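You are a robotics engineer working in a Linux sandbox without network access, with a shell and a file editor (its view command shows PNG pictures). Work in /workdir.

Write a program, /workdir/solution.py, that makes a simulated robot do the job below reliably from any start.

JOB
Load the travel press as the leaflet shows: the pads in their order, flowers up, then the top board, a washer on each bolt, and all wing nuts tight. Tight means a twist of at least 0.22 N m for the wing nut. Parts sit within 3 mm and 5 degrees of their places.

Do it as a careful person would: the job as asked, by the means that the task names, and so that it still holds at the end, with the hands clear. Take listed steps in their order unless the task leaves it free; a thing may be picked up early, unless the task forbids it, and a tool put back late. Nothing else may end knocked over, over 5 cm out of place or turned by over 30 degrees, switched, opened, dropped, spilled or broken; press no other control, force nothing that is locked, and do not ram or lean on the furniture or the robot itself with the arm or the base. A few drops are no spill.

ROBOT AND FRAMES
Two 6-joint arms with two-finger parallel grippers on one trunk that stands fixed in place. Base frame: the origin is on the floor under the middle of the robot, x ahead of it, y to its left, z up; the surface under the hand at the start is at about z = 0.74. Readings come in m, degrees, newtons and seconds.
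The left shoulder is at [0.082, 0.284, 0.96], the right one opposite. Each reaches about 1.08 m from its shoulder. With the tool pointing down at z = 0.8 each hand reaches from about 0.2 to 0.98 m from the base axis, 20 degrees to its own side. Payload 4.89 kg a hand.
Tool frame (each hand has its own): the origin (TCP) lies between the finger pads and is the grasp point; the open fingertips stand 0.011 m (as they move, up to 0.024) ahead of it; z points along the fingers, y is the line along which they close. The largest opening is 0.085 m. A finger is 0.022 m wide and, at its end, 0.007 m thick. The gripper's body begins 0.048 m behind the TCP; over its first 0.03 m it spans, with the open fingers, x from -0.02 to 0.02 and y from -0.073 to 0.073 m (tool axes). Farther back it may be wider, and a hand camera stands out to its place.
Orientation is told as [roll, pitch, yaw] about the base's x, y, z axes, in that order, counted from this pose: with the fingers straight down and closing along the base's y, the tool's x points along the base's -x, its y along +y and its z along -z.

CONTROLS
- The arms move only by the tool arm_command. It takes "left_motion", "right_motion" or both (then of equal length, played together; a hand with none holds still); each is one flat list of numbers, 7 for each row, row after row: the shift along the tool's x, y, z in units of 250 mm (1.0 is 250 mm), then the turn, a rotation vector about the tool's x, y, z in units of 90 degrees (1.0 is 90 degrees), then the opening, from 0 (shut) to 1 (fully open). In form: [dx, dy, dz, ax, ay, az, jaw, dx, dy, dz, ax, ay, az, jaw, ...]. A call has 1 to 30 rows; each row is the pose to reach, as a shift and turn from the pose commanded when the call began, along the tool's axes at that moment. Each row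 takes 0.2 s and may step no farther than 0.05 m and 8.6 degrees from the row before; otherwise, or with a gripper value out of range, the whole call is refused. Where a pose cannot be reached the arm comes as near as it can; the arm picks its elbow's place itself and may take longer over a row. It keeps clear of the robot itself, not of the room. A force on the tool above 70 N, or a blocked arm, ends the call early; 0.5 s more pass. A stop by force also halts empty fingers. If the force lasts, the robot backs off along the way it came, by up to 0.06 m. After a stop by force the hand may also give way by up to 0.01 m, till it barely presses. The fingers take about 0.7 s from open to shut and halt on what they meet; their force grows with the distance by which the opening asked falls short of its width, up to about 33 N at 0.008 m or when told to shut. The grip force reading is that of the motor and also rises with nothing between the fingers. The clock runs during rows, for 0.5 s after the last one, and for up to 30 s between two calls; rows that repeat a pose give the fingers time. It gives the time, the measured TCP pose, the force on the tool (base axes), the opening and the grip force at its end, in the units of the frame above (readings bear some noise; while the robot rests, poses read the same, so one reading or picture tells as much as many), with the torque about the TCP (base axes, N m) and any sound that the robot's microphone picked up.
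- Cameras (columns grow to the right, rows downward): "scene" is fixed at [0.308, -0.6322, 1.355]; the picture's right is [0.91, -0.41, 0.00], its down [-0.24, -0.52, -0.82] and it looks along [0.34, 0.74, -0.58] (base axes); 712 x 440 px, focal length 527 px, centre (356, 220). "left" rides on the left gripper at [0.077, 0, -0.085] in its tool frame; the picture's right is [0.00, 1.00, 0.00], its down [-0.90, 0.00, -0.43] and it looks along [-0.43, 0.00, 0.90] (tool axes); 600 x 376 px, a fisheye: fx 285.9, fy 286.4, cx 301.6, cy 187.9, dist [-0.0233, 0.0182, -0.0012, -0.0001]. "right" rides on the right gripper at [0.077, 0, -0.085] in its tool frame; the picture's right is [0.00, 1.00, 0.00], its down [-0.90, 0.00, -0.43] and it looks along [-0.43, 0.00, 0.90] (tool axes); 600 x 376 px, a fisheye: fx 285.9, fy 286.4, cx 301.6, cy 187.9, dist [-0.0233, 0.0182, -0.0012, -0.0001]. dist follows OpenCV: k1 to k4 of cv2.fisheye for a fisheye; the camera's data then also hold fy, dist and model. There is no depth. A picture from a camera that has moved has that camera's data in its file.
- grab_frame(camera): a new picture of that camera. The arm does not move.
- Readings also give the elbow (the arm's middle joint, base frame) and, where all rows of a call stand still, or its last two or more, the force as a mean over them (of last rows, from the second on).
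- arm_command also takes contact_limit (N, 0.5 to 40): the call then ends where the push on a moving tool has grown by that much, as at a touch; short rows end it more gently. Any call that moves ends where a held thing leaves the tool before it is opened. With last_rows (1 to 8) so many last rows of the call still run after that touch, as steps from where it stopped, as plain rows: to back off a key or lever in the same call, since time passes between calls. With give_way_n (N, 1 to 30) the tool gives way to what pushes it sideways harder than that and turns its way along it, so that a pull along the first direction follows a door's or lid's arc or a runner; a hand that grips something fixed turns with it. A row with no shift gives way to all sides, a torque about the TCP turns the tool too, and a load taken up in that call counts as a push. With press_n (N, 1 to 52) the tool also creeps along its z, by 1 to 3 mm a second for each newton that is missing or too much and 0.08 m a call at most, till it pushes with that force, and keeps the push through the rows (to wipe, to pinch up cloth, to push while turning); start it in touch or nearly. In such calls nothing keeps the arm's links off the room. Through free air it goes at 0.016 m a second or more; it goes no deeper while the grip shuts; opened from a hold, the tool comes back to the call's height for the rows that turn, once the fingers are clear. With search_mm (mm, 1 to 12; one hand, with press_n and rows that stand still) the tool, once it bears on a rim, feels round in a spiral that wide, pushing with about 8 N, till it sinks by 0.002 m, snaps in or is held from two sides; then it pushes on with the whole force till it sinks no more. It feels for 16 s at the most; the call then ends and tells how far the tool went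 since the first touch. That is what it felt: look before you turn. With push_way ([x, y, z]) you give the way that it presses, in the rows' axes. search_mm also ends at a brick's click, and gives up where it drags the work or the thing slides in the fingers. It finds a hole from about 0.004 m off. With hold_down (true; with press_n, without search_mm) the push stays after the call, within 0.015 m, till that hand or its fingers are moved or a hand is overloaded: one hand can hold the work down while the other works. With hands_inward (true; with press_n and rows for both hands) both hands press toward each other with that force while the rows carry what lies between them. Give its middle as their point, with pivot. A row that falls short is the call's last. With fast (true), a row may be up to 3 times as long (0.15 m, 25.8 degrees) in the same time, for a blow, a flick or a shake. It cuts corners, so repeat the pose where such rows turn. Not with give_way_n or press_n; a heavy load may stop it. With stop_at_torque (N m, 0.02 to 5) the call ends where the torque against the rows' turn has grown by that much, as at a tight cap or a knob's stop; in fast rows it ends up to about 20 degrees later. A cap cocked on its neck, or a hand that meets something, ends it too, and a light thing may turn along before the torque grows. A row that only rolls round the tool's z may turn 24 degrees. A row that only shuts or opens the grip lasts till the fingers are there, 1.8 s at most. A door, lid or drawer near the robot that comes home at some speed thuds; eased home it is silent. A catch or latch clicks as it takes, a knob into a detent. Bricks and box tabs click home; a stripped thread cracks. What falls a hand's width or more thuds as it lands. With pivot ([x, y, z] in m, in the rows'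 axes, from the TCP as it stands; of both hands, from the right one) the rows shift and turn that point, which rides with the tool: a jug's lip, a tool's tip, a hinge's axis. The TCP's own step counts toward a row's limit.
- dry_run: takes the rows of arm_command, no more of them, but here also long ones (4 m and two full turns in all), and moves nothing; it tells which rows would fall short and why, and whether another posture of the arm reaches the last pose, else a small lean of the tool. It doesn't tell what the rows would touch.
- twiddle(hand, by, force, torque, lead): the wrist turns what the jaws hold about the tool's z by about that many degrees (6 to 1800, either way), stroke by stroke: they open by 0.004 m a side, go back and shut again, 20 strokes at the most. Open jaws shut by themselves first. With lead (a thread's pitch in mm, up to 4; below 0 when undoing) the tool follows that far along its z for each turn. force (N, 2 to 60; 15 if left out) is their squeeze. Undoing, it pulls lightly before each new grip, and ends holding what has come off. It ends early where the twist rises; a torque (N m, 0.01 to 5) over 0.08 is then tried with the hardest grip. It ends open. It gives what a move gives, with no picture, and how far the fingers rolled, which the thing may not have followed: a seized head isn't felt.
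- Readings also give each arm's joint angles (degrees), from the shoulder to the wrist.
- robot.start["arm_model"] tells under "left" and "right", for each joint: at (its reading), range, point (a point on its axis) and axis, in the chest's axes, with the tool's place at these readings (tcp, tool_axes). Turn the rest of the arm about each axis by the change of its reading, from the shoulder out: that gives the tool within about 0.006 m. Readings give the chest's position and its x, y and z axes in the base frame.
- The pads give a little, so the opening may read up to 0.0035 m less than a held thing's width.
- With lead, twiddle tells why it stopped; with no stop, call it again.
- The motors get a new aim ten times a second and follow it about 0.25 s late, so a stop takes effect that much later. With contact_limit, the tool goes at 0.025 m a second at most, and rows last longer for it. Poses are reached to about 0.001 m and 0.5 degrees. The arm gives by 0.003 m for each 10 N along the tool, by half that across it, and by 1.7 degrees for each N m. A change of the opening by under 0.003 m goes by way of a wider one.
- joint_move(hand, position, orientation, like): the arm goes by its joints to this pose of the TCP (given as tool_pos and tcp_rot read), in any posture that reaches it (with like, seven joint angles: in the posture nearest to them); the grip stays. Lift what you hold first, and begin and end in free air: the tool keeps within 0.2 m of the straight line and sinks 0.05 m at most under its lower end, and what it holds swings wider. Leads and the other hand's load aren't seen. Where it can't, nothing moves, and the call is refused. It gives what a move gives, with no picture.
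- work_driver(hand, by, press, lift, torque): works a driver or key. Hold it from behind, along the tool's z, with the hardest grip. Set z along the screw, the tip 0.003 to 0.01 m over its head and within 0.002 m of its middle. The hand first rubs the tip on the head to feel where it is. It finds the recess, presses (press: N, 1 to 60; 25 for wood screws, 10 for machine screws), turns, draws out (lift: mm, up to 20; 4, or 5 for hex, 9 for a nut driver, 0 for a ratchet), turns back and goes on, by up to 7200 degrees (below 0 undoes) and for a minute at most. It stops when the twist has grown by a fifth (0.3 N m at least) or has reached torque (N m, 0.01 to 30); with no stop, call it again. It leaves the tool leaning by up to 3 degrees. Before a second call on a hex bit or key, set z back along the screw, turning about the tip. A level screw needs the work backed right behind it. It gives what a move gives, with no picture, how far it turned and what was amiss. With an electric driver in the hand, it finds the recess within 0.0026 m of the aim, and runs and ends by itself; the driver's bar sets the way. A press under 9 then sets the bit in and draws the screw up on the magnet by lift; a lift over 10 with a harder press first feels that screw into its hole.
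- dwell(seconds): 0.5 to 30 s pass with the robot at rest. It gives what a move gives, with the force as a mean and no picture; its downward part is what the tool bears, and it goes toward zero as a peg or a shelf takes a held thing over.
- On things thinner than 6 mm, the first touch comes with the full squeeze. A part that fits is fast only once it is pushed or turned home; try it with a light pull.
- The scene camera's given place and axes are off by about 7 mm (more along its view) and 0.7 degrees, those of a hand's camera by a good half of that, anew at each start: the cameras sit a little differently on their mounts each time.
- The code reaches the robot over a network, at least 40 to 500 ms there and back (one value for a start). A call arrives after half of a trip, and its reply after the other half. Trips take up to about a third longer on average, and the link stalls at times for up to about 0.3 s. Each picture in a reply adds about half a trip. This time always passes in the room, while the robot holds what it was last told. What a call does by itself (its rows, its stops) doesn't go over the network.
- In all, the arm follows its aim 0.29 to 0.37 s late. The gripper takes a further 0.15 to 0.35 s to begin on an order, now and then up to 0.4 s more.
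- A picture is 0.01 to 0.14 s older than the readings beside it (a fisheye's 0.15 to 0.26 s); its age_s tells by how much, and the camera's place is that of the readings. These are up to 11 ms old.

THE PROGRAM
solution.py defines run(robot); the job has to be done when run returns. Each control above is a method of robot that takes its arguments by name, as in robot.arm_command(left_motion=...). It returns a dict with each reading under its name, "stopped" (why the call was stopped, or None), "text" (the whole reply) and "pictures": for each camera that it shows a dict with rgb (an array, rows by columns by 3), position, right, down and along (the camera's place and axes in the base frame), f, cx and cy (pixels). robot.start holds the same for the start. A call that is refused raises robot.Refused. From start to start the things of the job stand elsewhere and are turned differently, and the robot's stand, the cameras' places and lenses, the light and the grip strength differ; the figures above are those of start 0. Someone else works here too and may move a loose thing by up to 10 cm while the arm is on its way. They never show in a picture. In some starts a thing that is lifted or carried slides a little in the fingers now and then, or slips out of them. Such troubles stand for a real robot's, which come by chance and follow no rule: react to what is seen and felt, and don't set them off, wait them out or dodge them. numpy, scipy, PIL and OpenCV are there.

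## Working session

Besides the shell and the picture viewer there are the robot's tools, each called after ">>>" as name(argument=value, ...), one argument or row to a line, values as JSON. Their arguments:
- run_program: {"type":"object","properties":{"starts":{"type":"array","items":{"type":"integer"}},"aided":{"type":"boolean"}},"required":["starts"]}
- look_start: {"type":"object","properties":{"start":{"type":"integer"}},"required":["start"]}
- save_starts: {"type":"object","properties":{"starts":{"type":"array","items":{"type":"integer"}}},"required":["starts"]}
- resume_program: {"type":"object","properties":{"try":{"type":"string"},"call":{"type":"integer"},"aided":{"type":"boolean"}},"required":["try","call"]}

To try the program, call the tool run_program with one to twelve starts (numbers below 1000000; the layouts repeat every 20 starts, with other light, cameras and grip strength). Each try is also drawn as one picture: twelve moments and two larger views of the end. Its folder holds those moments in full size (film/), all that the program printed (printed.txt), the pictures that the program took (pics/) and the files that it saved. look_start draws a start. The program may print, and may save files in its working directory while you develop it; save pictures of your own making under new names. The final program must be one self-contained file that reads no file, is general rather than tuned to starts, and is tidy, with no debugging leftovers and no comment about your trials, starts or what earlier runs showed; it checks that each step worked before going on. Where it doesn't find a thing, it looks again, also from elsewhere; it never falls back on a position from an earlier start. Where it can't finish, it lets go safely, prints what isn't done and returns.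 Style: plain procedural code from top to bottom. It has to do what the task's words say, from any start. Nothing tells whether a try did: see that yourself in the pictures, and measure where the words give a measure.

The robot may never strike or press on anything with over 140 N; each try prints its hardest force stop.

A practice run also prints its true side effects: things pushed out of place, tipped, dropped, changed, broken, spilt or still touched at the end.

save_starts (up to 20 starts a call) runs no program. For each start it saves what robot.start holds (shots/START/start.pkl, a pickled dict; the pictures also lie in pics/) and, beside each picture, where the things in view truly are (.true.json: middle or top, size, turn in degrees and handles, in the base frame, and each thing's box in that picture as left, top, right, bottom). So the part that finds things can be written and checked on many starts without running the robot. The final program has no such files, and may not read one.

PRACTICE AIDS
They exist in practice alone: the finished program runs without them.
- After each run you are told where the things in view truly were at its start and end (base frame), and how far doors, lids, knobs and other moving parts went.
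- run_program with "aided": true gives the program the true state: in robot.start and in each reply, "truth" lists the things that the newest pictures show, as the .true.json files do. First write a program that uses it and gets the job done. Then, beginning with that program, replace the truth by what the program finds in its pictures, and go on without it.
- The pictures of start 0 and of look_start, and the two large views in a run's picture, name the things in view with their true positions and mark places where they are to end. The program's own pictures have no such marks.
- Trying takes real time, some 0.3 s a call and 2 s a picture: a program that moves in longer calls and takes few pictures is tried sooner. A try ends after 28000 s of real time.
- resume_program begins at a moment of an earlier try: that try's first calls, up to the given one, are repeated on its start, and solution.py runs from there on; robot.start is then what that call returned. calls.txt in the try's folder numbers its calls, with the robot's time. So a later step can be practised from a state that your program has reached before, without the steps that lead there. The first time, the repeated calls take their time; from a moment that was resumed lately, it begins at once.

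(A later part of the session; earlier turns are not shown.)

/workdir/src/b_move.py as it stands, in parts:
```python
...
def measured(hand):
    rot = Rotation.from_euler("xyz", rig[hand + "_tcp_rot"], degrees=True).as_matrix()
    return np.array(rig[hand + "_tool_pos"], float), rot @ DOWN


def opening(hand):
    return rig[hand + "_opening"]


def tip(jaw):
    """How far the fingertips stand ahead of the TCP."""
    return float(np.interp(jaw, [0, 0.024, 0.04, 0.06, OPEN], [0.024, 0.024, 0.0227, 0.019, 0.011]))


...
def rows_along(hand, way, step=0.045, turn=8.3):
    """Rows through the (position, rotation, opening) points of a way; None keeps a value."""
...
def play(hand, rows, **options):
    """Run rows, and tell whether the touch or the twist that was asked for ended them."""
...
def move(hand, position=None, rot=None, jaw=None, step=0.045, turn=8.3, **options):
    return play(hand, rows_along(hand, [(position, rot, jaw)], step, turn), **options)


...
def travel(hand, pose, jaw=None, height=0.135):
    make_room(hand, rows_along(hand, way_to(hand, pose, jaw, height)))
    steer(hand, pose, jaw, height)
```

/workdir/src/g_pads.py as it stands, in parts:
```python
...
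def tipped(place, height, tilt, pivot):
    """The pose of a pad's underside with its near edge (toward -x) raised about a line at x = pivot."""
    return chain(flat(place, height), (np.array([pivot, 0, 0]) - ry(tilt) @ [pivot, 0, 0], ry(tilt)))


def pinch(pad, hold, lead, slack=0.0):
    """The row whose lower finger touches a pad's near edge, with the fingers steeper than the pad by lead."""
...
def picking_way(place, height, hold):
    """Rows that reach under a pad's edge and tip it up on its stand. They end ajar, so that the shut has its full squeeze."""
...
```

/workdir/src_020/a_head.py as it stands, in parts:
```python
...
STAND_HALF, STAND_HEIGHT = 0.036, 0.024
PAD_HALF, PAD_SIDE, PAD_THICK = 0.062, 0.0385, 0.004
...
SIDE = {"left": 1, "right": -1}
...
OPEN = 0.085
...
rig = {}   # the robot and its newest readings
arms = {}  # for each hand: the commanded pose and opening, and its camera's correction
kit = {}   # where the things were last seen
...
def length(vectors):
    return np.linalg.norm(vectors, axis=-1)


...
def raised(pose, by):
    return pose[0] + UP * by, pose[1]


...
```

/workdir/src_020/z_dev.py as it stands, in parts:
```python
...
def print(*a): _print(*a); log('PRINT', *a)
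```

```bash
cd /workdir && for r in 13 16 9; do echo == $r; grep -B5 "PRINT.*\(missed\|passed\|short\|square\)" runs/021_start$r/log.txt | grep -v "PIC\|DRY\|release\|^--" | sed 's/lay_pad\///; s/ T [-0-9.]* / /' | cut -c1-165 | head -38; done
```

```text
== 13
69 146.5 take_pad r [661.7,228.1,787.1] [44.8,0.0,48.0] [-0.3,0.0,0.0] o 30.4 0.0  
70 149.9 take_pad r [652.4,236.9,842.1] [51.0,0.0,47.8] [0.4,-0.9,-0.3] o 0.3 28.3  | green[595,287,775]-48,4
71 151.1 take_pad/grasp r [652.4,236.9,842.0] [51.0,0.0,47.8] [-0.3,-0.1,0.1] o 0.3 28.4  
73 157.7 take_pad r [674.4,217.7,786.6] [45.1,-0.2,48.0] [-0.1,-0.2,-0.7] o 30.2 0.1  
PRINT lay_pad green - the fingers missed the part
125 268.6 set_pad_down r [736.1,56.1,863.5] [48.0,-0.6,44.7] [-0.3,-1.1,0.0] o 3.8 31.6  | green[688,92,809]-45,43
126 270.2 set_pad_down r [733.3,59.3,861.1] [48.1,-0.6,44.7] [-0.6,0.2,-0.1] o 3.8 32.2  | green[685,95,807]-45,42
127 272.6 set_pad_down r [747.5,45.0,797.3] [45.3,-0.1,44.4] [0.4,0.2,0.1] o 18.8 0.1  | green[693,87,773]-45,6
128 274.6 set_pad_down r [760.3,32.0,797.3] [45.2,-0.1,44.4] [-0.3,0.0,0.5] o 18.8 0.1  | green[694,86,766]-45,0
129 276.4 set_pad_down r [797.8,-9.0,871.1] [45.0,-0.3,44.2] [-0.5,0.0,0.9] o 18.8 0.0 >> right hand out of reach, approached as far as the arm can: row 3 (row 3: jo
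PRINT lay_pad green - the right arm fell short
   = choose_hold {'hand': 'right', 'side': 0, 'roll': 1, 'turn': 0, 'slope': 45, 'tilt': 33, 'offset': 0, 'depth': 0.016, 'swing': 0}  0.4s
149 310.5 take_pad/make_room/steer l [459.5,521.0,998.2] [-0.3,-0.1,0.3] [0.5,0.4,0.3] o 85.2 0.1  
150 313.4 take_pad/travel/make_room/steer l [378.1,652.3,997.7] [0.7,-0.3,-2.1] [0.7,-5.8,0.7] o 74.7 0.0 >> stops so far: 1, the hardest at 77 N ; stopped in row 8 
PRINT lay_pad yellow - stopped in row 8 (left hand): the force on the tool passed its limit at 77 N (the readings are from after the stop); the commanded pose is now
   = choose_hold {'hand': 'right', 'side': 0, 'roll': 1, 'turn': 0, 'slope': 45, 'tilt': 33, 'offset': 0, 'depth': 0.016, 'swing': 0}  0.3s
167 336.8 take_pad/make_room/steer l [460.7,519.5,999.2] [-0.5,-0.3,0.4] [-0.7,-0.9,-0.7] o 84.8 0.0 >> stops so far: 1, the hardest at 77 N 
168 339.1 take_pad/travel/make_room/steer l [383.6,645.9,997.7] [-0.7,-0.8,0.2] [-0.5,-2.9,1.7] o 84.8 0.0 >> stops so far: 2, the hardest at 77 N ; stopped in row 7
PRINT lay_pad yellow - stopped in row 7 (left hand): the force on the tool passed its limit at 70 N (the readings are from after the stop); the commanded pose is now
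   = choose_hold {'hand': 'right', 'side': 0, 'roll': 1, 'turn': 0, 'slope': 45, 'tilt': 33, 'offset': 0, 'depth': 0.016, 'swing': 0}  0.3s
185 361.9 take_pad/make_room/steer l [460.7,521.5,999.2] [-0.4,0.2,0.1] [-0.2,0.3,0.3] o 84.8 0.0 >> stops so far: 2, the hardest at 77 N 
186 364.2 take_pad/travel/make_room/steer l [384.0,646.2,1000.2] [-0.6,-0.2,0.1] [0.8,-1.4,-1.1] o 84.8 0.2 >> stops so far: 3, the hardest at 77 N ; stopped in row 
PRINT lay_pad yellow - stopped in row 7 (left hand): the force on the tool passed its limit at 70 N (the readings are from after the stop); the commanded pose is now
232 463.2 take_pad r [480.4,342.2,790.2] [32.0,-0.1,-42.0] [-0.2,-0.1,-0.8] o 44.8 0.0 >> stops so far: 3, the hardest at 77 N 
233 466.6 take_pad r [473.6,334.3,827.7] [63.1,0.3,-41.8] [-0.2,-0.8,-0.3] o 0.0 28.5 >> stops so far: 3, the hardest at 77 N | pink[523,390,782]-44,23
234 467.9 take_pad/grasp r [473.6,334.3,827.7] [63.1,0.3,-41.8] [0.3,0.3,-0.3] o 0.0 29.0 >> stops so far: 3, the hardest at 77 N 
236 473.2 take_pad r [472.3,332.0,789.6] [32.2,0.1,-42.0] [0.0,0.1,0.2] o 44.2 0.0 >> stops so far: 3, the hardest at 77 N | pink[520,387,775]-44,0
PRINT lay_pad pink - the fingers missed the part
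261 530.4 take_pad r [482.8,345.5,793.0] [32.5,0.4,-42.2] [-0.4,0.2,0.4] o 45.3 0.0 >> stops so far: 3, the hardest at 77 N | pink[515,381,775]-42,0
262 533.8 take_pad r [475.1,337.9,828.2] [63.4,0.3,-41.9] [-0.6,0.1,1.3] o 0.0 27.1 >> stops so far: 3, the hardest at 77 N | pink[525,392,783]-44,30
263 535.0 take_pad/grasp r [475.1,337.9,828.2] [63.4,0.3,-41.9] [-0.6,-0.4,0.5] o 0.0 26.6 >> stops so far: 3, the hardest at 77 N 
265 540.5 take_pad r [473.2,334.9,791.5] [32.4,0.1,-42.2] [0.0,0.7,-0.3] o 44.7 0.1 >> stops so far: 3, the hardest at 77 N | pink[520,388,775]-45,0
PRINT lay_pad pink - the fingers missed the part
== 16
122 205.9 set_pad_down l [562.4,313.6,881.6] [-45.0,-0.2,0.1] [0.0,-0.4,-0.1] o 20.4 0.0  
124 207.8 check_press/locate_press/look_near/look/travel/steer r [580.0,124.2,898.7] [0.0,14.1,-60.1] [0.3,1.4,0.2] o 85.3 0.0  
   = see_press True [0.5519, 0.1699, -0.0494] 0.4s
pad off yellow [-0.0051 -0.0053 -0.079 ] 0.3680555555555556
PRINT lay_pad yellow - it does not lie square on the press
175 290.7 take_pad l [471.9,396.3,788.0] [-31.9,-0.1,-2.0] [0.8,0.0,-0.4] o 44.7 0.1  
176 293.8 take_pad l [471.8,411.1,816.1] [-69.0,0.1,-1.8] [0.2,-0.6,0.2] o 0.0 30.7  | blue[470,329,775]-96,0 wing[434,261,759]-162,0
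177 294.8 take_pad/grasp l [471.8,411.1,816.1] [-69.0,0.1,-1.8] [0.0,-0.2,-0.4] o 0.0 30.8  
179 299.4 take_pad l [472.0,409.2,788.2] [-32.3,0.1,-2.0] [-0.7,-0.2,-0.2] o 44.1 0.2  
PRINT lay_pad blue - the fingers missed the part
== 9
346 631.6 take_pad l [473.7,337.5,787.8] [-32.1,0.1,-2.1] [-0.1,0.8,-0.2] o 44.3 0.0  
347 634.8 take_pad l [473.7,348.0,823.9] [-62.8,0.0,-2.1] [0.5,0.4,-1.5] o 0.0 21.1  | blue[471,273,780]-94,26 wing[441,203,759]-67,0
348 635.8 take_pad/grasp l [473.7,348.0,823.9] [-62.8,0.0,-2.1] [-0.7,0.1,0.0] o 0.0 21.4  
350 640.8 take_pad l [473.4,349.5,786.5] [-31.9,-0.1,-2.3] [-0.6,0.0,0.5] o 44.9 0.0  | blue[471,274,775]-95,0 wing[441,200,761]-65,15
PRINT lay_pad blue - the fingers missed the part
409 743.6 take_pad l [622.9,-170.6,786.5] [-31.9,0.2,3.7] [-0.2,-0.8,0.0] o 44.7 0.0  
410 746.8 take_pad l [622.8,-165.8,832.8] [-56.8,0.1,3.8] [-0.9,-0.3,0.4] o 0.0 18.6  | white[627,-238,775]-86,0
411 747.8 take_pad/grasp l [622.7,-165.9,832.8] [-56.8,0.1,3.8] [0.9,0.0,-0.5] o 0.0 19.0  
413 753.4 take_pad l [621.4,-157.4,787.0] [-32.0,0.3,3.8] [0.7,0.0,0.1] o 44.0 0.0  
PRINT lay_pad white - the fingers missed the part
480 892.7 take_pad l [626.7,-175.7,790.7] [-31.8,0.1,4.0] [0.6,0.0,0.7] o 44.4 0.0  | white[629,-222,775]-86,0
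481 895.9 take_pad l [625.7,-170.0,836.4] [-57.0,0.1,4.2] [0.1,-0.6,-0.1] o 0.0 21.0  | white[630,-240,775]-86,0
482 896.9 take_pad/grasp l [625.6,-170.0,836.4] [-57.0,0.1,4.2] [0.0,0.9,0.8] o 0.0 21.5  
484 902.5 take_pad l [625.0,-161.8,791.2] [-32.0,0.3,4.2] [0.2,-0.1,-0.5] o 44.7 0.1  
PRINT lay_pad white - the fingers missed the part
```

```bash
cd /workdir && cat > x_pinch.py <<'E'
TR = {}
_c2 = call
def call(control, **a):
    r = _c2(control, **a)
    for t in r.get('truth') or []:
        if 'yaw' in t: TR[t['name'].split()[0]] = t
    return r
def depth_now(hand):
    t = TR['yellow']; p, rot = measured(hand); return round(1000 * (tip(0) + PAD_HALF - length((np.array(t['centre']) - p) @ rot * [0, 1, 1])), 1), t['tilt']
def rows_for(place, hold, slack, n=7, end=0):
    return [pinch(tipped(place + [0, 0, hold['side']], STAND_HEIGHT, hold['tilt'] * s, STAND_HALF), hold, end + (hold['slope'] - end) * (1 - s), slack) for s in np.linspace(0, 1, n)]
def with_jaw(row, hold, jaw):
    return row[0] + hold['roll'] * row[1][:, 1] * (jaw - row[2]) / 2, row[1], jaw
def run(robot):
    rig.update(robot.start, robot=robot); kit['level'] = 0.749
    for t in robot.start['truth']:
        if 'yaw' in t: TR[t['name'].split()[0]] = t
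    for hand in SIDE: arms[hand] = {"pose": measured(hand), "jaw": OPEN, "doubt": np.zeros(3), "lens": np.zeros(6), "load": None, "way back": [], "bracing": False}
    hand = 'left'; where_is = lambda: np.array([*TR['yellow']['centre'][:2], TR['yellow']['yaw'] + 90]); home = where_is()
    for v, slope, tilt in VARIANTS:
        hold = dict(hand=hand, side=-90, roll=-1, turn=0, slope=slope, tilt=tilt, offset=0.0, depth=0.016, swing=0); place = where_is(); out = []
        way = picking_way(place, 0.028, hold)
        if arms[hand]['pose'][0][2] > 0.85: travel(hand, raised(way[0], 0.025), way[0][2])
        move(hand, *way[0], step=0.01); move(hand, *way[1], step=0.006)
        go = lambda rows: (play(hand, rows_along(hand, rows)), out.append(depth_now(hand)))
        R = rows_for(place, hold, 0.004); shut = [(None, None, 0.0)]
        if v == 'A': go(R + shut)
        if v == 'B': go(R); go(shut)
        if v == 'D':
            for r in R: go([r])
            go(shut)
        if v == 'W': go(rows_for(place, hold, 0.0, end=2)); go(shut)
        if v == 'X': go(rows_for(place, hold, 0.0)[:-1] + [(*rows_for(place, hold, 0.0)[-1][:2], 0.0)]); go(shut)
        if v == 'K':
            j = way[1][2]; last = with_jaw(R[-1], hold, 0.004)
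            go([with_jaw(r, hold, j) for r in R[:3]]); go([(*last[:2], j)]); go(shut)
        if v == 'C':
            j = way[1][2]; last = with_jaw(R[-1], hold, 0.004)
            go([with_jaw(r, hold, j) for r in R[:2]] + [(*R[3][:2], j)]); go([R[3]]); go([(*last[:2], None)]); go(shut)
        print(v, slope, tilt, 'from', ((place - home) * [1000, 1000, 1]).round(), out, 'F', rig[hand + '_gripper_force'])
        hold['depth'] = out[-1][0] / 1000
        if opening(hand) > 0.002: move(hand, *rows_for(home, hold, 0)[-1][:2], 0.0, step=0.004)
        play(hand, rows_along(hand, rows_for(home, hold, 0.002)[::-1] + picking_way(home, 0.028, dict(hold, depth=0.016))[:1], 0.006))
VARIANTS = [(v, 45, 27) for v in 'WXKCBD'] + [(v, 58, 27) for v in 'WXKC']
E
python mk.py extra=x_pinch.py
```

```text
1823 lines
unused: ['__doc__', 'linear_sum_assignment']
```

>>> run_program(
  starts=[6,1],
  aided=true,
)

```text
start 6: the program ran to its end; ended at 149 s after 67 calls; force stops 0; side effects: none; picture: runs/022_start6/film.png
truly, at the start (base frame, m): green blotting pad middle [0.627, 0.2, 0.775], turned -87.0 degrees; yellow blotting pad middle [0.47, 0.355, 0.775], turned -94.0 degrees; pink blotting pad middle [0.627, 0.355, 0.775], turned -88.0 degrees; blue blotting pad middle [0.47, 0.2, 0.775], turned -92.0 degrees; white blotting pad middle [0.627, -0.315, 0.775], turned -86.0 degrees; travel press top middle [0.62, -0.155, 0.765], turned -90.0 degrees; washer middle [0.498, -0.12, 0.758], turned -90.0 degrees; washer middle [0.498, -0.186, 0.758], turned -90.0 degrees; washer middle [0.498, -0.252, 0.758], turned -90.0 degrees; washer middle [0.498, -0.318, 0.758], turned -90.0 degrees; wing nut middle [0.494, -0.391, 0.759], turned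 -58.0 degrees; wing nut middle [0.428, 0.021, 0.759], turned -123.0 degrees; wing nut middle [0.423, -0.147, 0.759], turned 170.0 degrees; wing nut middle [0.404, -0.316, 0.759], turned -88.0 degrees; travel press work board middle [0.552, 0.02, 0.756], turned -90.0 degrees; travel press base middle [0.552, 0.02, 0.777], turned -90.0 degrees
truly, at the end (base frame, m): green blotting pad middle [0.625, 0.136, 0.775], turned -85.0 degrees; yellow blotting pad middle [0.463, 0.253, 0.775], turned -93.0 degrees; pink blotting pad middle [0.62, 0.291, 0.775], turned -86.0 degrees; blue blotting pad middle [0.469, 0.132, 0.775], turned -90.0 degrees; white blotting pad middle [0.639, -0.378, 0.775], turned -84.0 degrees; travel press top middle [0.628, -0.219, 0.765], turned -88.0 degrees; washer middle [0.505, -0.187, 0.758], turned -89.0 degrees; washer middle [0.507, -0.253, 0.758], turned -89.0 degrees; washer middle [0.509, -0.319, 0.758], turned -89.0 degrees; washer middle [0.511, -0.385, 0.758], turned -89.0 degrees; wing nut middle [0.509, -0.459, 0.759], turned -57.0 degrees; wing nut middle [0.431, -0.049, 0.759], turned -121.0 degrees; wing nut middle [0.431, -0.217, 0.759], turned 171.0 degrees; wing nut middle [0.417, -0.386, 0.759], turned -87.0 degrees; travel press base middle [0.555, -0.046, 0.777], turned -88.0 degrees; travel press work board middle [0.555, -0.047, 0.756], turned -88.0 degrees
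W 45 27 from [0. 0. 0.] [(np.float64(15.7), 26), (np.float64(15.7), 26)] F 6.8
X 45 27 from [-1. -5.  0.] [(np.float64(10.5), 27), (np.float64(10.5), 27)] F 4.7
K 45 27 from [-1. -5. -1.] [(np.float64(20.8), 9), (np.float64(11.8), 21), (np.float64(10.4), 28)] F 20.6
C 45 27 from [ 0. -6.  1.] [(np.float64(18.4), 9), (np.float64(14.0), 13), (np.float64(8.4), 25), (np.float64(8.2), 28)] F 20.1
B 45 27 from [-1. -6.  0.] [(np.float64(4.9), 29), (np.float64(-3.8), 0)] F 19.2
D 45 27 from [ -2. -25.   0.] [(np.float64(18.1), 0), (np.float64(13.1), 0), (np.float64(7.9), 4), (np.float64(4.7), 4), (np.float64(2.2), 4), (np.float64(0.8), 4), (np.float64(-0.8), 4), (np.float64(-0.7), 4)] F 18.3
W 58 27 from [ -3. -39.   0.] [(np.float64(-4.5), 16), (np.float64(-4.8), 4)] F 19.2
X 58 27 from [ -4. -58.   0.] [(np.float64(-4.6), 4), (np.float64(-4.6), 4)] F 19.4
K 58 27 from [ -6. -77.   1.] [(np.float64(13.5), 4), (np.float64(0.4), 4), (np.float64(0.4), 4)] F 19.3
C 58 27 from [ -7. -90.   1.] [(np.float64(7.1), 4), (np.float64(6.9), 4), (np.float64(0.8), 4), (np.float64(1.0), 4)] F 19.5

start 1: the program ran to its end; ended at 143 s after 67 calls; force stops 0; side effects: none; picture: runs/022_start1/film.png
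truly, at the start (base frame, m): green blotting pad middle [0.677, 0.3, 0.775], turned -87.0 degrees; yellow blotting pad middle [0.52, 0.455, 0.775], turned -94.0 degrees; pink blotting pad middle [0.677, 0.455, 0.775], turned -88.0 degrees; blue blotting pad middle [0.52, 0.3, 0.775], turned -92.0 degrees; white blotting pad middle [0.677, -0.215, 0.775], turned -86.0 degrees; travel press top middle [0.67, -0.055, 0.765], turned -90.0 degrees; washer middle [0.548, -0.02, 0.758], turned -90.0 degrees; washer middle [0.548, -0.086, 0.758], turned -90.0 degrees; washer middle [0.548, -0.152, 0.758], turned -90.0 degrees; washer middle [0.548, -0.218, 0.758], turned -90.0 degrees; wing nut middle [0.406, -0.214, 0.75], turned -68.0 degrees; wing nut middle [0.49, -0.198, 0.759], turned -39.0 degrees; wing nut middle [0.443, 0.09, 0.759], turned -22.0 degrees; wing nut middle [0.574, -0.28, 0.759], turned 83.0 degrees; travel press base middle [0.602, 0.12, 0.777], turned -90.0 degrees; travel press work board middle [0.602, 0.12, 0.756], turned -90.0 degrees
truly, at the end (base frame, m): green blotting pad middle [0.674, 0.242, 0.775], turned -85.0 degrees; yellow blotting pad middle [0.515, 0.36, 0.775], turned -94.0 degrees; pink blotting pad middle [0.67, 0.396, 0.775], turned -86.0 degrees; blue blotting pad middle [0.518, 0.237, 0.775], turned -89.0 degrees; white blotting pad middle [0.688, -0.273, 0.775], turned -84.0 degrees; travel press top middle [0.677, -0.113, 0.765], turned -88.0 degrees; washer middle [0.554, -0.081, 0.758], turned -89.0 degrees; washer middle [0.556, -0.147, 0.758], turned -89.0 degrees; washer middle [0.558, -0.213, 0.758], turned -89.0 degrees; washer middle [0.559, -0.279, 0.758], turned -89.0 degrees; wing nut middle [0.406,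 -0.214, 0.75], turned -68.0 degrees; wing nut middle [0.501, -0.261, 0.759], turned -37.0 degrees; wing nut middle [0.446, 0.025, 0.759], turned -20.0 degrees; wing nut middle [0.587, -0.341, 0.759], turned 85.0 degrees; travel press base middle [0.605, 0.059, 0.777], turned -88.0 degrees; travel press work board middle [0.605, 0.059, 0.756], turned -88.0 degrees
W 45 27 from [0. 0. 0.] [(np.float64(16.4), 27), (np.float64(16.5), 27)] F 19.4
X 45 27 from [ 0. -7. -1.] [(np.float64(16.9), 27), (np.float64(16.9), 27)] F 14.1
K 45 27 from [-2. -6.  0.] [(np.float64(21.4), 9), (np.float64(11.2), 20), (np.float64(9.6), 27)] F 39.1
C 45 27 from [-1. -6.  0.] [(np.float64(17.7), 9), (np.float64(13.0), 13), (np.float64(8.2), 25), (np.float64(8.2), 28)] F 38.6
B 45 27 from [ 0. -6.  0.] [(np.float64(3.6), 29), (np.float64(-5.5), 0)] F 34.4
D 45 27 from [ -1. -25.   0.] [(np.float64(18.7), 0), (np.float64(13.7), 0), (np.float64(9.6), 6), (np.float64(6.7), 12), (np.float64(1.7), 4), (np.float64(0.6), 4), (np.float64(-0.9), 4), (np.float64(-0.8), 4)] F 34.4
W 58 27 from [ -2. -39.   0.] [(np.float64(-0.5), 4), (np.float64(-0.5), 4)] F 35.1
X 58 27 from [ -2. -53.   0.] [(np.float64(-2.9), 4), (np.float64(-2.8), 4)] F 34.9
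K 58 27 from [ -3. -70.   0.] [(np.float64(15.4), 4), (np.float64(0.4), 4), (np.float64(0.2), 4)] F 34.4
C 58 27 from [ -4. -83.   0.] [(np.float64(6.7), 4), (np.float64(6.6), 4), (np.float64(1.1), 4), (np.float64(0.9), 4)] F 35.1
```

```bash
cd /workdir; sed -n 3,46p runs/022_start1/log.txt | grep -v PRINT | sed 's/ T [-0-9.]* / /; s/<lambda>//' | awk '{$5=$5; print}' | sed -E 's/\[-?[0-9.]+,-?[0-9.]+,-?[0-9.]+\] o/ o/' | cut -c1-110
```

```text
3 5.8 l [523.8,511.9,786.8] [-44.9,-0.2,-3.9]  o 30.5 0.1
4 8.1 l [524.0,511.7,823.0] [-61.3,0.0,-3.7]  o 4.4 19.2 | yello[520,450,791]-95,27
5 13.9 l [524.0,511.6,822.9] [-61.3,0.0,-3.7]  o 4.4 19.4
6 14.9 l [524.1,512.0,822.6] [-63.0,0.1,-3.8]  o 4.2 19.6 | yello[519,450,791]-95,27
7 18.9 l [526.1,526.6,786.1] [-45.1,0.2,-3.9]  o 30.2 0.1 | yello[520,448,775]-95,0
8 20.0 l [526.8,520.6,787.2] [-45.1,0.2,-4.9]  o 30.2 0.0
9 21.4 l [525.0,503.3,786.5] [-45.1,0.2,-4.9]  o 30.2 0.1
10 23.6 l [526.0,505.0,823.7] [-62.9,0.1,-4.7]  o 4.2 14.5 | yello[519,444,792]-95,27
11 24.6 l [525.9,505.0,823.7] [-62.9,0.1,-4.7]  o 4.2 14.1
12 26.0 l [524.4,511.3,822.2] [-63.0,0.1,-4.1]  o 4.2 14.6 | yello[518,450,791]-95,27
13 30.0 l [524.5,527.5,786.5] [-45.1,0.1,-4.1]  o 30.5 0.1 | yello[518,449,775]-94,0
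14 31.0 l [522.9,521.6,786.8] [-45.0,0.1,-4.1]  o 30.5 0.0
15 32.5 l [523.5,505.3,786.7] [-45.0,0.0,-4.1]  o 30.5 0.0
16 33.9 l [522.3,506.1,804.8] [-51.0,0.0,-4.0]  o 30.5 0.0 | yello[518,447,779]-94,9
17 35.3 l [523.0,506.8,821.7] [-62.9,0.1,-4.0]  o 30.5 0.0 | yello[518,443,783]-94,20
18 36.9 l [523.1,506.9,821.7] [-63.0,0.1,-4.0]  o 4.0 39.1 | yello[518,439,787]-95,27
19 38.5 l [524.3,518.4,825.1] [-63.1,0.2,-3.9]  o 4.0 38.6 | yello[519,451,791]-95,26
20 42.4 l [525.1,527.3,786.5] [-45.2,-0.2,-4.1]  o 30.1 0.1 | yello[519,449,775]-94,0
21 43.4 l [523.6,522.2,786.5] [-45.2,-0.3,-4.0]  o 30.1 0.1
22 44.8 l [522.8,504.8,786.4] [-45.2,-0.2,-4.1]  o 30.1 0.2
23 46.2 l [522.9,510.6,807.1] [-53.8,-0.4,-3.9]  o 30.1 0.1 | yello[519,448,780]-94,9
24 47.7 l [523.1,510.6,807.0] [-53.9,-0.3,-3.9]  o 14.9 0.1 | yello[518,443,780]-94,13
25 48.9 l [522.8,506.6,822.2] [-63.0,-0.1,-3.9]  o 14.9 0.1 | yello[518,439,784]-94,25
26 50.5 l [522.9,506.7,822.1] [-63.1,-0.1,-3.9]  o 3.8 38.6 | yello[518,438,786]-94,28
27 52.1 l [524.5,519.8,825.6] [-63.2,0.0,-3.9]  o 3.8 39.1 | yello[519,450,791]-94,26
28 56.0 l [524.6,527.8,786.8] [-45.1,0.0,-4.1]  o 30.3 0.1 | yello[520,449,775]-94,0
29 57.0 l [525.4,521.8,786.9] [-45.1,0.0,-4.0]  o 30.3 0.1
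30 58.4 l [523.4,505.2,786.6] [-45.1,0.0,-4.1]  o 30.3 0.1
31 60.6 l [525.7,506.1,825.2] [-62.8,-0.1,-3.9]  o 8.8 0.1 | yello[519,435,784]-96,29
32 62.1 l [525.6,506.0,825.6] [-62.8,-0.1,-3.9]  o 0.0 34.4 | yello[519,430,775]-94,0
33 66.7 l [525.0,527.1,787.4] [-45.1,-0.1,-4.0]  o 30.1 0.0
34 68.1 l [524.0,501.6,787.3] [-45.0,-0.1,-4.0]  o 30.1 0.0
35 69.5 l [522.6,489.5,787.3] [-44.6,-0.1,-3.9]  o 30.4 2.4 | green[677,294,775]-87,0 yello[519,424,775]-94,0 
36 71.1 l [523.1,490.0,787.5] [-44.7,0.1,-3.8]  o 28.2 2.3 | wing[444,84,759]-22,0 base[603,114,777]-90,0 work
37 72.9 l [522.7,491.5,794.6] [-47.8,-0.1,-4.0]  o 22.6 1.1 | green[677,292,775]-87,0 yello[519,422,775]-94,0 
38 74.5 l [522.8,492.2,800.7] [-51.1,0.0,-4.0]  o 18.9 0.1 | yello[519,420,776]-94,6 blue[520,291,775]-92,0
39 76.1 l [522.8,492.7,806.1] [-54.2,0.0,-4.0]  o 14.8 0.1 | yello[519,419,777]-95,12
40 77.7 l [523.1,491.2,812.8] [-57.0,0.0,-3.9]  o 13.1 0.2 | yello[518,416,775]-94,4
41 79.3 l [523.5,489.6,818.0] [-60.1,-0.1,-3.9]  o 10.0 0.1
```

```bash
cd /workdir && python - <<'E'
s=open('x_pinch.py').read()
a=s.index("        if v == 'A'"); b=s.index("        print(v, slope")
s=s[:a]+'''        W = rows_for(place, hold, 0.0, end=2)
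        if v == 'W': go(W)
        if v == 'L': go([W[0]] + [(*r[:2], n[2]) for r, n in zip(W[1:], W[2:] + [(0, 0, 0.0)])])
        if v == 'E': go(W[:4] + [(*r[:2], 0.0) for r in W[4:]])
        if v == 'R': go(W); go([(None, None, 0.0085)] + shut)
'''+s[b:]
s=s.replace("return round(1000 * (tip(0)","return round(1000 * float(tip(0)")
a=s.index("        if opening(hand) > 0.002")
s=s[:a]+'''        if opening(hand) < 0.002: return
        if v != VARIANTS[0][0] or slope != 45: DEV['c'] = DEV.get('c', 0.006) + 0.5 * (home[1] - place[1])
        goal = home + [0, DEV.get('c', 0.006), 0]; hold.update(slope=45, tilt=21)
        move(hand, *raised(rows_for(goal, hold, 0)[-1], 0.001), 0.0, step=0.004)
        play(hand, rows_along(hand, rows_for(goal, hold, 0.002)[::-1] + picking_way(goal, 0.028, dict(hold, depth=0.016))[:1], 0.006))
VARIANTS = [(v, 45, 27) for v in 'LER'] + [(v, 58, 27) for v in 'LEW'] + [(v, 45, 39) for v in 'ELW']
'''
s=s.replace("        if v != VARIANTS[0][0] or slope != 45: DEV['c'] = DEV.get('c', 0.006)","        DEV['c'] = DEV.get('c', 0.004)")
open('x_pinch.py','w').write(s)
E
python mk.py extra=x_pinch.py
```

```text
1818 lines
unused: ['__doc__', 'linear_sum_assignment', 'with_jaw']
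```

>>> run_program(
  starts=[6,1,3],
  aided=true,
)

```text
start 6: the program ran to its end; ended at 96 s after 47 calls; force stops 0; side effects: none; picture: runs/023_start6/film.png
truly, at the start (base frame, m): green blotting pad middle [0.627, 0.2, 0.775], turned -87.0 degrees; yellow blotting pad middle [0.47, 0.355, 0.775], turned -94.0 degrees; pink blotting pad middle [0.627, 0.355, 0.775], turned -88.0 degrees; blue blotting pad middle [0.47, 0.2, 0.775], turned -92.0 degrees; white blotting pad middle [0.627, -0.315, 0.775], turned -86.0 degrees; travel press top middle [0.62, -0.155, 0.765], turned -90.0 degrees; washer middle [0.498, -0.12, 0.758], turned -90.0 degrees; washer middle [0.498, -0.186, 0.758], turned -90.0 degrees; washer middle [0.498, -0.252, 0.758], turned -90.0 degrees; washer middle [0.498, -0.318, 0.758], turned -90.0 degrees; wing nut middle [0.494, -0.391, 0.759], turned -58.0 degrees; wing nut middle [0.428, 0.021, 0.759], turned -123.0 degrees; wing nut middle [0.423, -0.147, 0.759], turned 170.0 degrees; wing nut middle [0.404, -0.316, 0.759], turned -88.0 degrees; travel press work board middle [0.552, 0.02, 0.756], turned -90.0 degrees; travel press base middle [0.552, 0.02, 0.777], turned -90.0 degrees
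truly, at the end (base frame, m): green blotting pad middle [0.627, 0.2, 0.775], turned -87.0 degrees; yellow blotting pad middle [0.469, 0.354, 0.775], turned -94.0 degrees; pink blotting pad middle [0.627, 0.355, 0.775], turned -88.0 degrees; blue blotting pad middle [0.47, 0.2, 0.775], turned -92.0 degrees; white blotting pad middle [0.627, -0.315, 0.775], turned -86.0 degrees; travel press top middle [0.62, -0.155, 0.765], turned -90.0 degrees; washer middle [0.498, -0.12, 0.758], turned -90.0 degrees; washer middle [0.498, -0.186, 0.758], turned -90.0 degrees; washer middle [0.498, -0.252, 0.758], turned -90.0 degrees; washer middle [0.498, -0.318, 0.758], turned -90.0 degrees; wing nut middle [0.494, -0.391, 0.759], turned -58.0 degrees; wing nut middle [0.428, 0.021, 0.759], turned -123.0 degrees; wing nut middle [0.423, -0.147, 0.759], turned 170.0 degrees; wing nut middle [0.404, -0.316, 0.759], turned -88.0 degrees; travel press work board middle [0.552, 0.02, 0.756], turned -90.0 degrees; travel press base middle [0.552, 0.02, 0.777], turned -90.0 degrees
L 45 27 from [0. 0. 0.] [(15.0, 27)] F 7.2
E 45 27 from [0. 2. 0.] [(16.6, 27)] F 13.8
R 45 27 from [-1.  1.  0.] [(16.6, 27), (15.4, 27)] F 20.3
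L 58 27 from [-1. -1.  0.] [(14.9, 27)] F 12.8
E 58 27 from [-1.  2.  0.] [(12.8, 27)] F 20.1
W 58 27 from [-1.  0.  0.] [(16.3, 27)] F 2.8
E 45 39 from [-1. -1.  0.] [(15.4, 39)] F 20.5
L 45 39 from [0. 0. 0.] [(16.2, 39)] F 11.1
W 45 39 from [-1.  1.  0.] [(15.9, 39)] F 7.0

start 1: the program ran to its end; ended at 91 s after 47 calls; force stops 0; side effects: none; picture: runs/023_start1/film.png
truly, at the start (base frame, m): green blotting pad middle [0.677, 0.3, 0.775], turned -87.0 degrees; yellow blotting pad middle [0.52, 0.455, 0.775], turned -94.0 degrees; pink blotting pad middle [0.677, 0.455, 0.775], turned -88.0 degrees; blue blotting pad middle [0.52, 0.3, 0.775], turned -92.0 degrees; white blotting pad middle [0.677, -0.215, 0.775], turned -86.0 degrees; travel press top middle [0.67, -0.055, 0.765], turned -90.0 degrees; washer middle [0.548, -0.02, 0.758], turned -90.0 degrees; washer middle [0.548, -0.086, 0.758], turned -90.0 degrees; washer middle [0.548, -0.152, 0.758], turned -90.0 degrees; washer middle [0.548, -0.218, 0.758], turned -90.0 degrees; wing nut middle [0.406, -0.214, 0.75], turned -68.0 degrees; wing nut middle [0.49, -0.198, 0.759], turned -39.0 degrees; wing nut middle [0.443, 0.09, 0.759], turned -22.0 degrees; wing nut middle [0.574, -0.28, 0.759], turned 83.0 degrees; travel press base middle [0.602, 0.12, 0.777], turned -90.0 degrees; travel press work board middle [0.602, 0.12, 0.756], turned -90.0 degrees
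truly, at the end (base frame, m): green blotting pad middle [0.677, 0.3, 0.775], turned -87.0 degrees; yellow blotting pad middle [0.519, 0.455, 0.775], turned -94.0 degrees; pink blotting pad middle [0.677, 0.455, 0.775], turned -88.0 degrees; blue blotting pad middle [0.52, 0.3, 0.775], turned -92.0 degrees; white blotting pad middle [0.677, -0.215, 0.775], turned -86.0 degrees; travel press top middle [0.67, -0.055, 0.765], turned -90.0 degrees; washer middle [0.548, -0.02, 0.758], turned -90.0 degrees; washer middle [0.548, -0.086, 0.758], turned -90.0 degrees; washer middle [0.548, -0.152, 0.758], turned -90.0 degrees; washer middle [0.548, -0.218, 0.758], turned -90.0 degrees; wing nut middle [0.406, -0.214, 0.75], turned -68.0 degrees; wing nut middle [0.49, -0.198, 0.759], turned -39.0 degrees; wing nut middle [0.443, 0.09, 0.759], turned -22.0 degrees; wing nut middle [0.574, -0.28, 0.759], turned 83.0 degrees; travel press base middle [0.602, 0.12, 0.777], turned -90.0 degrees; travel press work board middle [0.602, 0.12, 0.756], turned -90.0 degrees
L 45 27 from [0. 0. 0.] [(16.1, 26)] F 9.6
E 45 27 from [-1.  1. -1.] [(17.6, 26)] F 18.7
R 45 27 from [-1.  0.  0.] [(16.2, 27), (15.2, 27)] F 38.8
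L 58 27 from [0. 0. 0.] [(14.2, 27)] F 6.9
E 58 27 from [-1.  0.  0.] [(9.9, 27)] F 38.8
W 58 27 from [-1.  0.  0.] [(14.9, 27)] F 31.5
E 45 39 from [0. 0. 0.] [(16.4, 39)] F 19.0
L 45 39 from [-1.  1. -1.] [(13.3, 38)] F 12.7
W 45 39 from [-1.  0. -1.] [(15.5, 38)] F 4.5

start 3: the program ran to its end; ended at 95 s after 48 calls; force stops 0; side effects: none; picture: runs/023_start3/film.png
truly, at the start (base frame, m): green blotting pad middle [0.677, 0.2, 0.775], turned -87.0 degrees; yellow blotting pad middle [0.52, 0.355, 0.775], turned -94.0 degrees; pink blotting pad middle [0.677, 0.355, 0.775], turned -88.0 degrees; blue blotting pad middle [0.52, 0.2, 0.775], turned -92.0 degrees; white blotting pad middle [0.677, -0.315, 0.775], turned -86.0 degrees; travel press top middle [0.67, -0.155, 0.765], turned -90.0 degrees; washer middle [0.548, -0.12, 0.758], turned -90.0 degrees; washer middle [0.548, -0.186, 0.758], turned -90.0 degrees; washer middle [0.548, -0.252, 0.758], turned -90.0 degrees; washer middle [0.548, -0.318, 0.758], turned -90.0 degrees; wing nut middle [0.617, -0.248, 0.759], turned -176.0 degrees; wing nut middle [0.478, -0.32, 0.759], turned -113.0 degrees; wing nut middle [0.542, -0.072, 0.759], turned 0.0 degrees; wing nut middle [0.477, -0.073, 0.759], turned -120.0 degrees; travel press base middle [0.602, 0.02, 0.777], turned -90.0 degrees; travel press work board middle [0.602, 0.02, 0.756], turned -90.0 degrees
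truly, at the end (base frame, m): green blotting pad middle [0.677, 0.2, 0.775], turned -87.0 degrees; yellow blotting pad middle [0.519, 0.355, 0.775], turned -95.0 degrees; pink blotting pad middle [0.677, 0.355, 0.775], turned -88.0 degrees; blue blotting pad middle [0.52, 0.2, 0.775], turned -92.0 degrees; white blotting pad middle [0.677, -0.315, 0.775], turned -86.0 degrees; travel press top middle [0.67, -0.155, 0.765], turned -90.0 degrees; washer middle [0.548, -0.12, 0.758], turned -90.0 degrees; washer middle [0.548, -0.186, 0.758], turned -90.0 degrees; washer middle [0.548, -0.252, 0.758], turned -90.0 degrees; washer middle [0.548, -0.318, 0.758], turned -90.0 degrees; wing nut middle [0.617, -0.248, 0.759], turned -176.0 degrees; wing nut middle [0.478, -0.32, 0.759], turned -113.0 degrees; wing nut middle [0.542, -0.072, 0.759], turned 0.0 degrees; wing nut middle [0.477, -0.073, 0.759], turned -120.0 degrees; flower t-shirt middle [0.944, -0.459, 0.772], its own corners (two of the hem, then the upper outer ends) [[1.023, -0.455, 0.741], [0.951, -0.462, 0.741], [0.895, -0.36, 0.741], [0.999, -0.536, 0.741]], the middle of its top edge [0.86, -0.436, 0.745], 21% lying open; travel press work board middle [0.602, 0.02, 0.756], turned -90.0 degrees
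L 45 27 from [0. 0. 0.] [(17.6, 26)] F 30.6
E 45 27 from [-2.  1.  0.] [(16.4, 27)] F 24.0
R 45 27 from [-1.  1. -1.] [(16.3, 26), (15.5, 26)] F 30.8
L 58 27 from [-1.  0.  0.] [(17.1, 26)] F 17.8
E 58 27 from [-1.  0. -1.] [(14.8, 26)] F 14.0
W 58 27 from [-2.  0. -2.] [(16.0, 27)] F 11.7
E 45 39 from [-1.  1. -1.] [(16.7, 38)] F 16.4
L 45 39 from [-2.  0. -1.] [(12.3, 38)] F 30.9
W 45 39 from [ 0. -1.  1.] [(12.9, 39)] F 11.6
```

```bash
cd /workdir && ls && wc -l src/* && cat mk.py && cat ed.py
```

```text
cam0.py
creep.py
creep2.py
e1.py
e2.py
e3.py
e30.py
e31.py
e4.py
e5.py
e6.py
ed.py
holds.py
lg.sh
lib0.py
m.py
mk.py
mkdrop.py
mock.py
mont.py
mt.py
off.py
pics
runs
seat.py
seats.py
shots
slips.py
solution.py
src
src_020
start0
t1.py
t10.py
t11.py
t12.py
t13.py
t2.py
t3.py
t4.py
t5.py
t6.py
t7.py
t8.py
t9.py
t_nut.py
t_pads.py
t_survey.py
tints.pkl
tr.py
v
x_drop.py
x_pinch.py
x_probe.py
x_second.py
  161 src/a_head.py
  262 src/b_move.py
  134 src/c_cam.py
  214 src/d_find.py
  129 src/e_room.py
  154 src/f_survey.py
  195 src/g_pads.py
  399 src/h_parts.py
   62 src/y_run.py
   66 src/z_dev.py
 1776 total
import sys,glob
# mk.py [final] | [last=N] [resume=path.st]
o=dict(a.split('=') if '=' in a else (a,1) for a in sys.argv[1:])
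s=''.join(open(f).read() for f in sorted(glob.glob('/workdir/src/[a-y]_*.py')))
res=[]
for r in o['resume'].split(',') if 'resume' in o else []:
    run,n=r.split(':'); c=[l.split()[-1] for l in open(f'/workdir/runs/{run}/log.txt') if l.startswith(f'STEP {n} ')][0]
    print(run,n,'call',c); res.append(open(f'/workdir/runs/{run}/step{int(n):02d}.st','rb').read())
if 'final' not in o:
    s+=open('/workdir/src/z_dev.py').read()+f"LAST={o.get('last',99)}\nRESUME={res!r}\n"
    if 'extra' in o: s+=open(o['extra']).read()
open('/workdir/solution.py','w').write(s); compile(s,'s','exec'); print(len(s.split('\n')),'lines')
import dis,builtins,types,re
def walk(c):
    yield c
    for k in c.co_consts:
        if isinstance(k,types.CodeType): yield from walk(k)
top=compile(s,'s','exec'); known={i.argval for i in dis.get_instructions(top) if i.opname in('STORE_NAME','STORE_GLOBAL')}; used=set()
for c in walk(top):
    for i in dis.get_instructions(c):
        if i.opname in('LOAD_GLOBAL','LOAD_NAME'):
            used.add(i.argval)
            if i.argval not in known and not hasattr(builtins,i.argval): print('UNDEFINED',i.argval,'in',c.co_name)
print('unused:',sorted(known-used-{'run','copy','traceback'}))
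import glob
def sub(old,new,count=1):
    hits=[f for f in sorted(glob.glob('/workdir/src/*.py')) if old in open(f).read()]
    assert len(hits)==1,(hits,old[:80])
    s=open(hits[0]).read(); assert count==0 or s.count(old)==count,(s.count(old),old[:80]); open(hits[0],'w').write(s.replace(old,new))
def put(name,new):
    "replace a top-level function"
    import re
    hits=[f for f in sorted(glob.glob('/workdir/src/[a-y]*.py')) if re.search(rf'^def {name}\(',open(f).read(),re.M)]
    assert len(hits)==1,(hits,name)
    s=open(hits[0]).read(); i=re.search(rf'^def {name}\(',s,re.M).start()
    m=re.search(r'^\S',s[i+1:][s[i+1:].index('\n'):],re.M); j=len(s) if not m else i+1+s[i+1:].index('\n')+m.start()
    open(hits[0],'w').write(s[:i]+(new.strip('\n')+'\n\n\n' if new.strip() else '')+s[j:])
```

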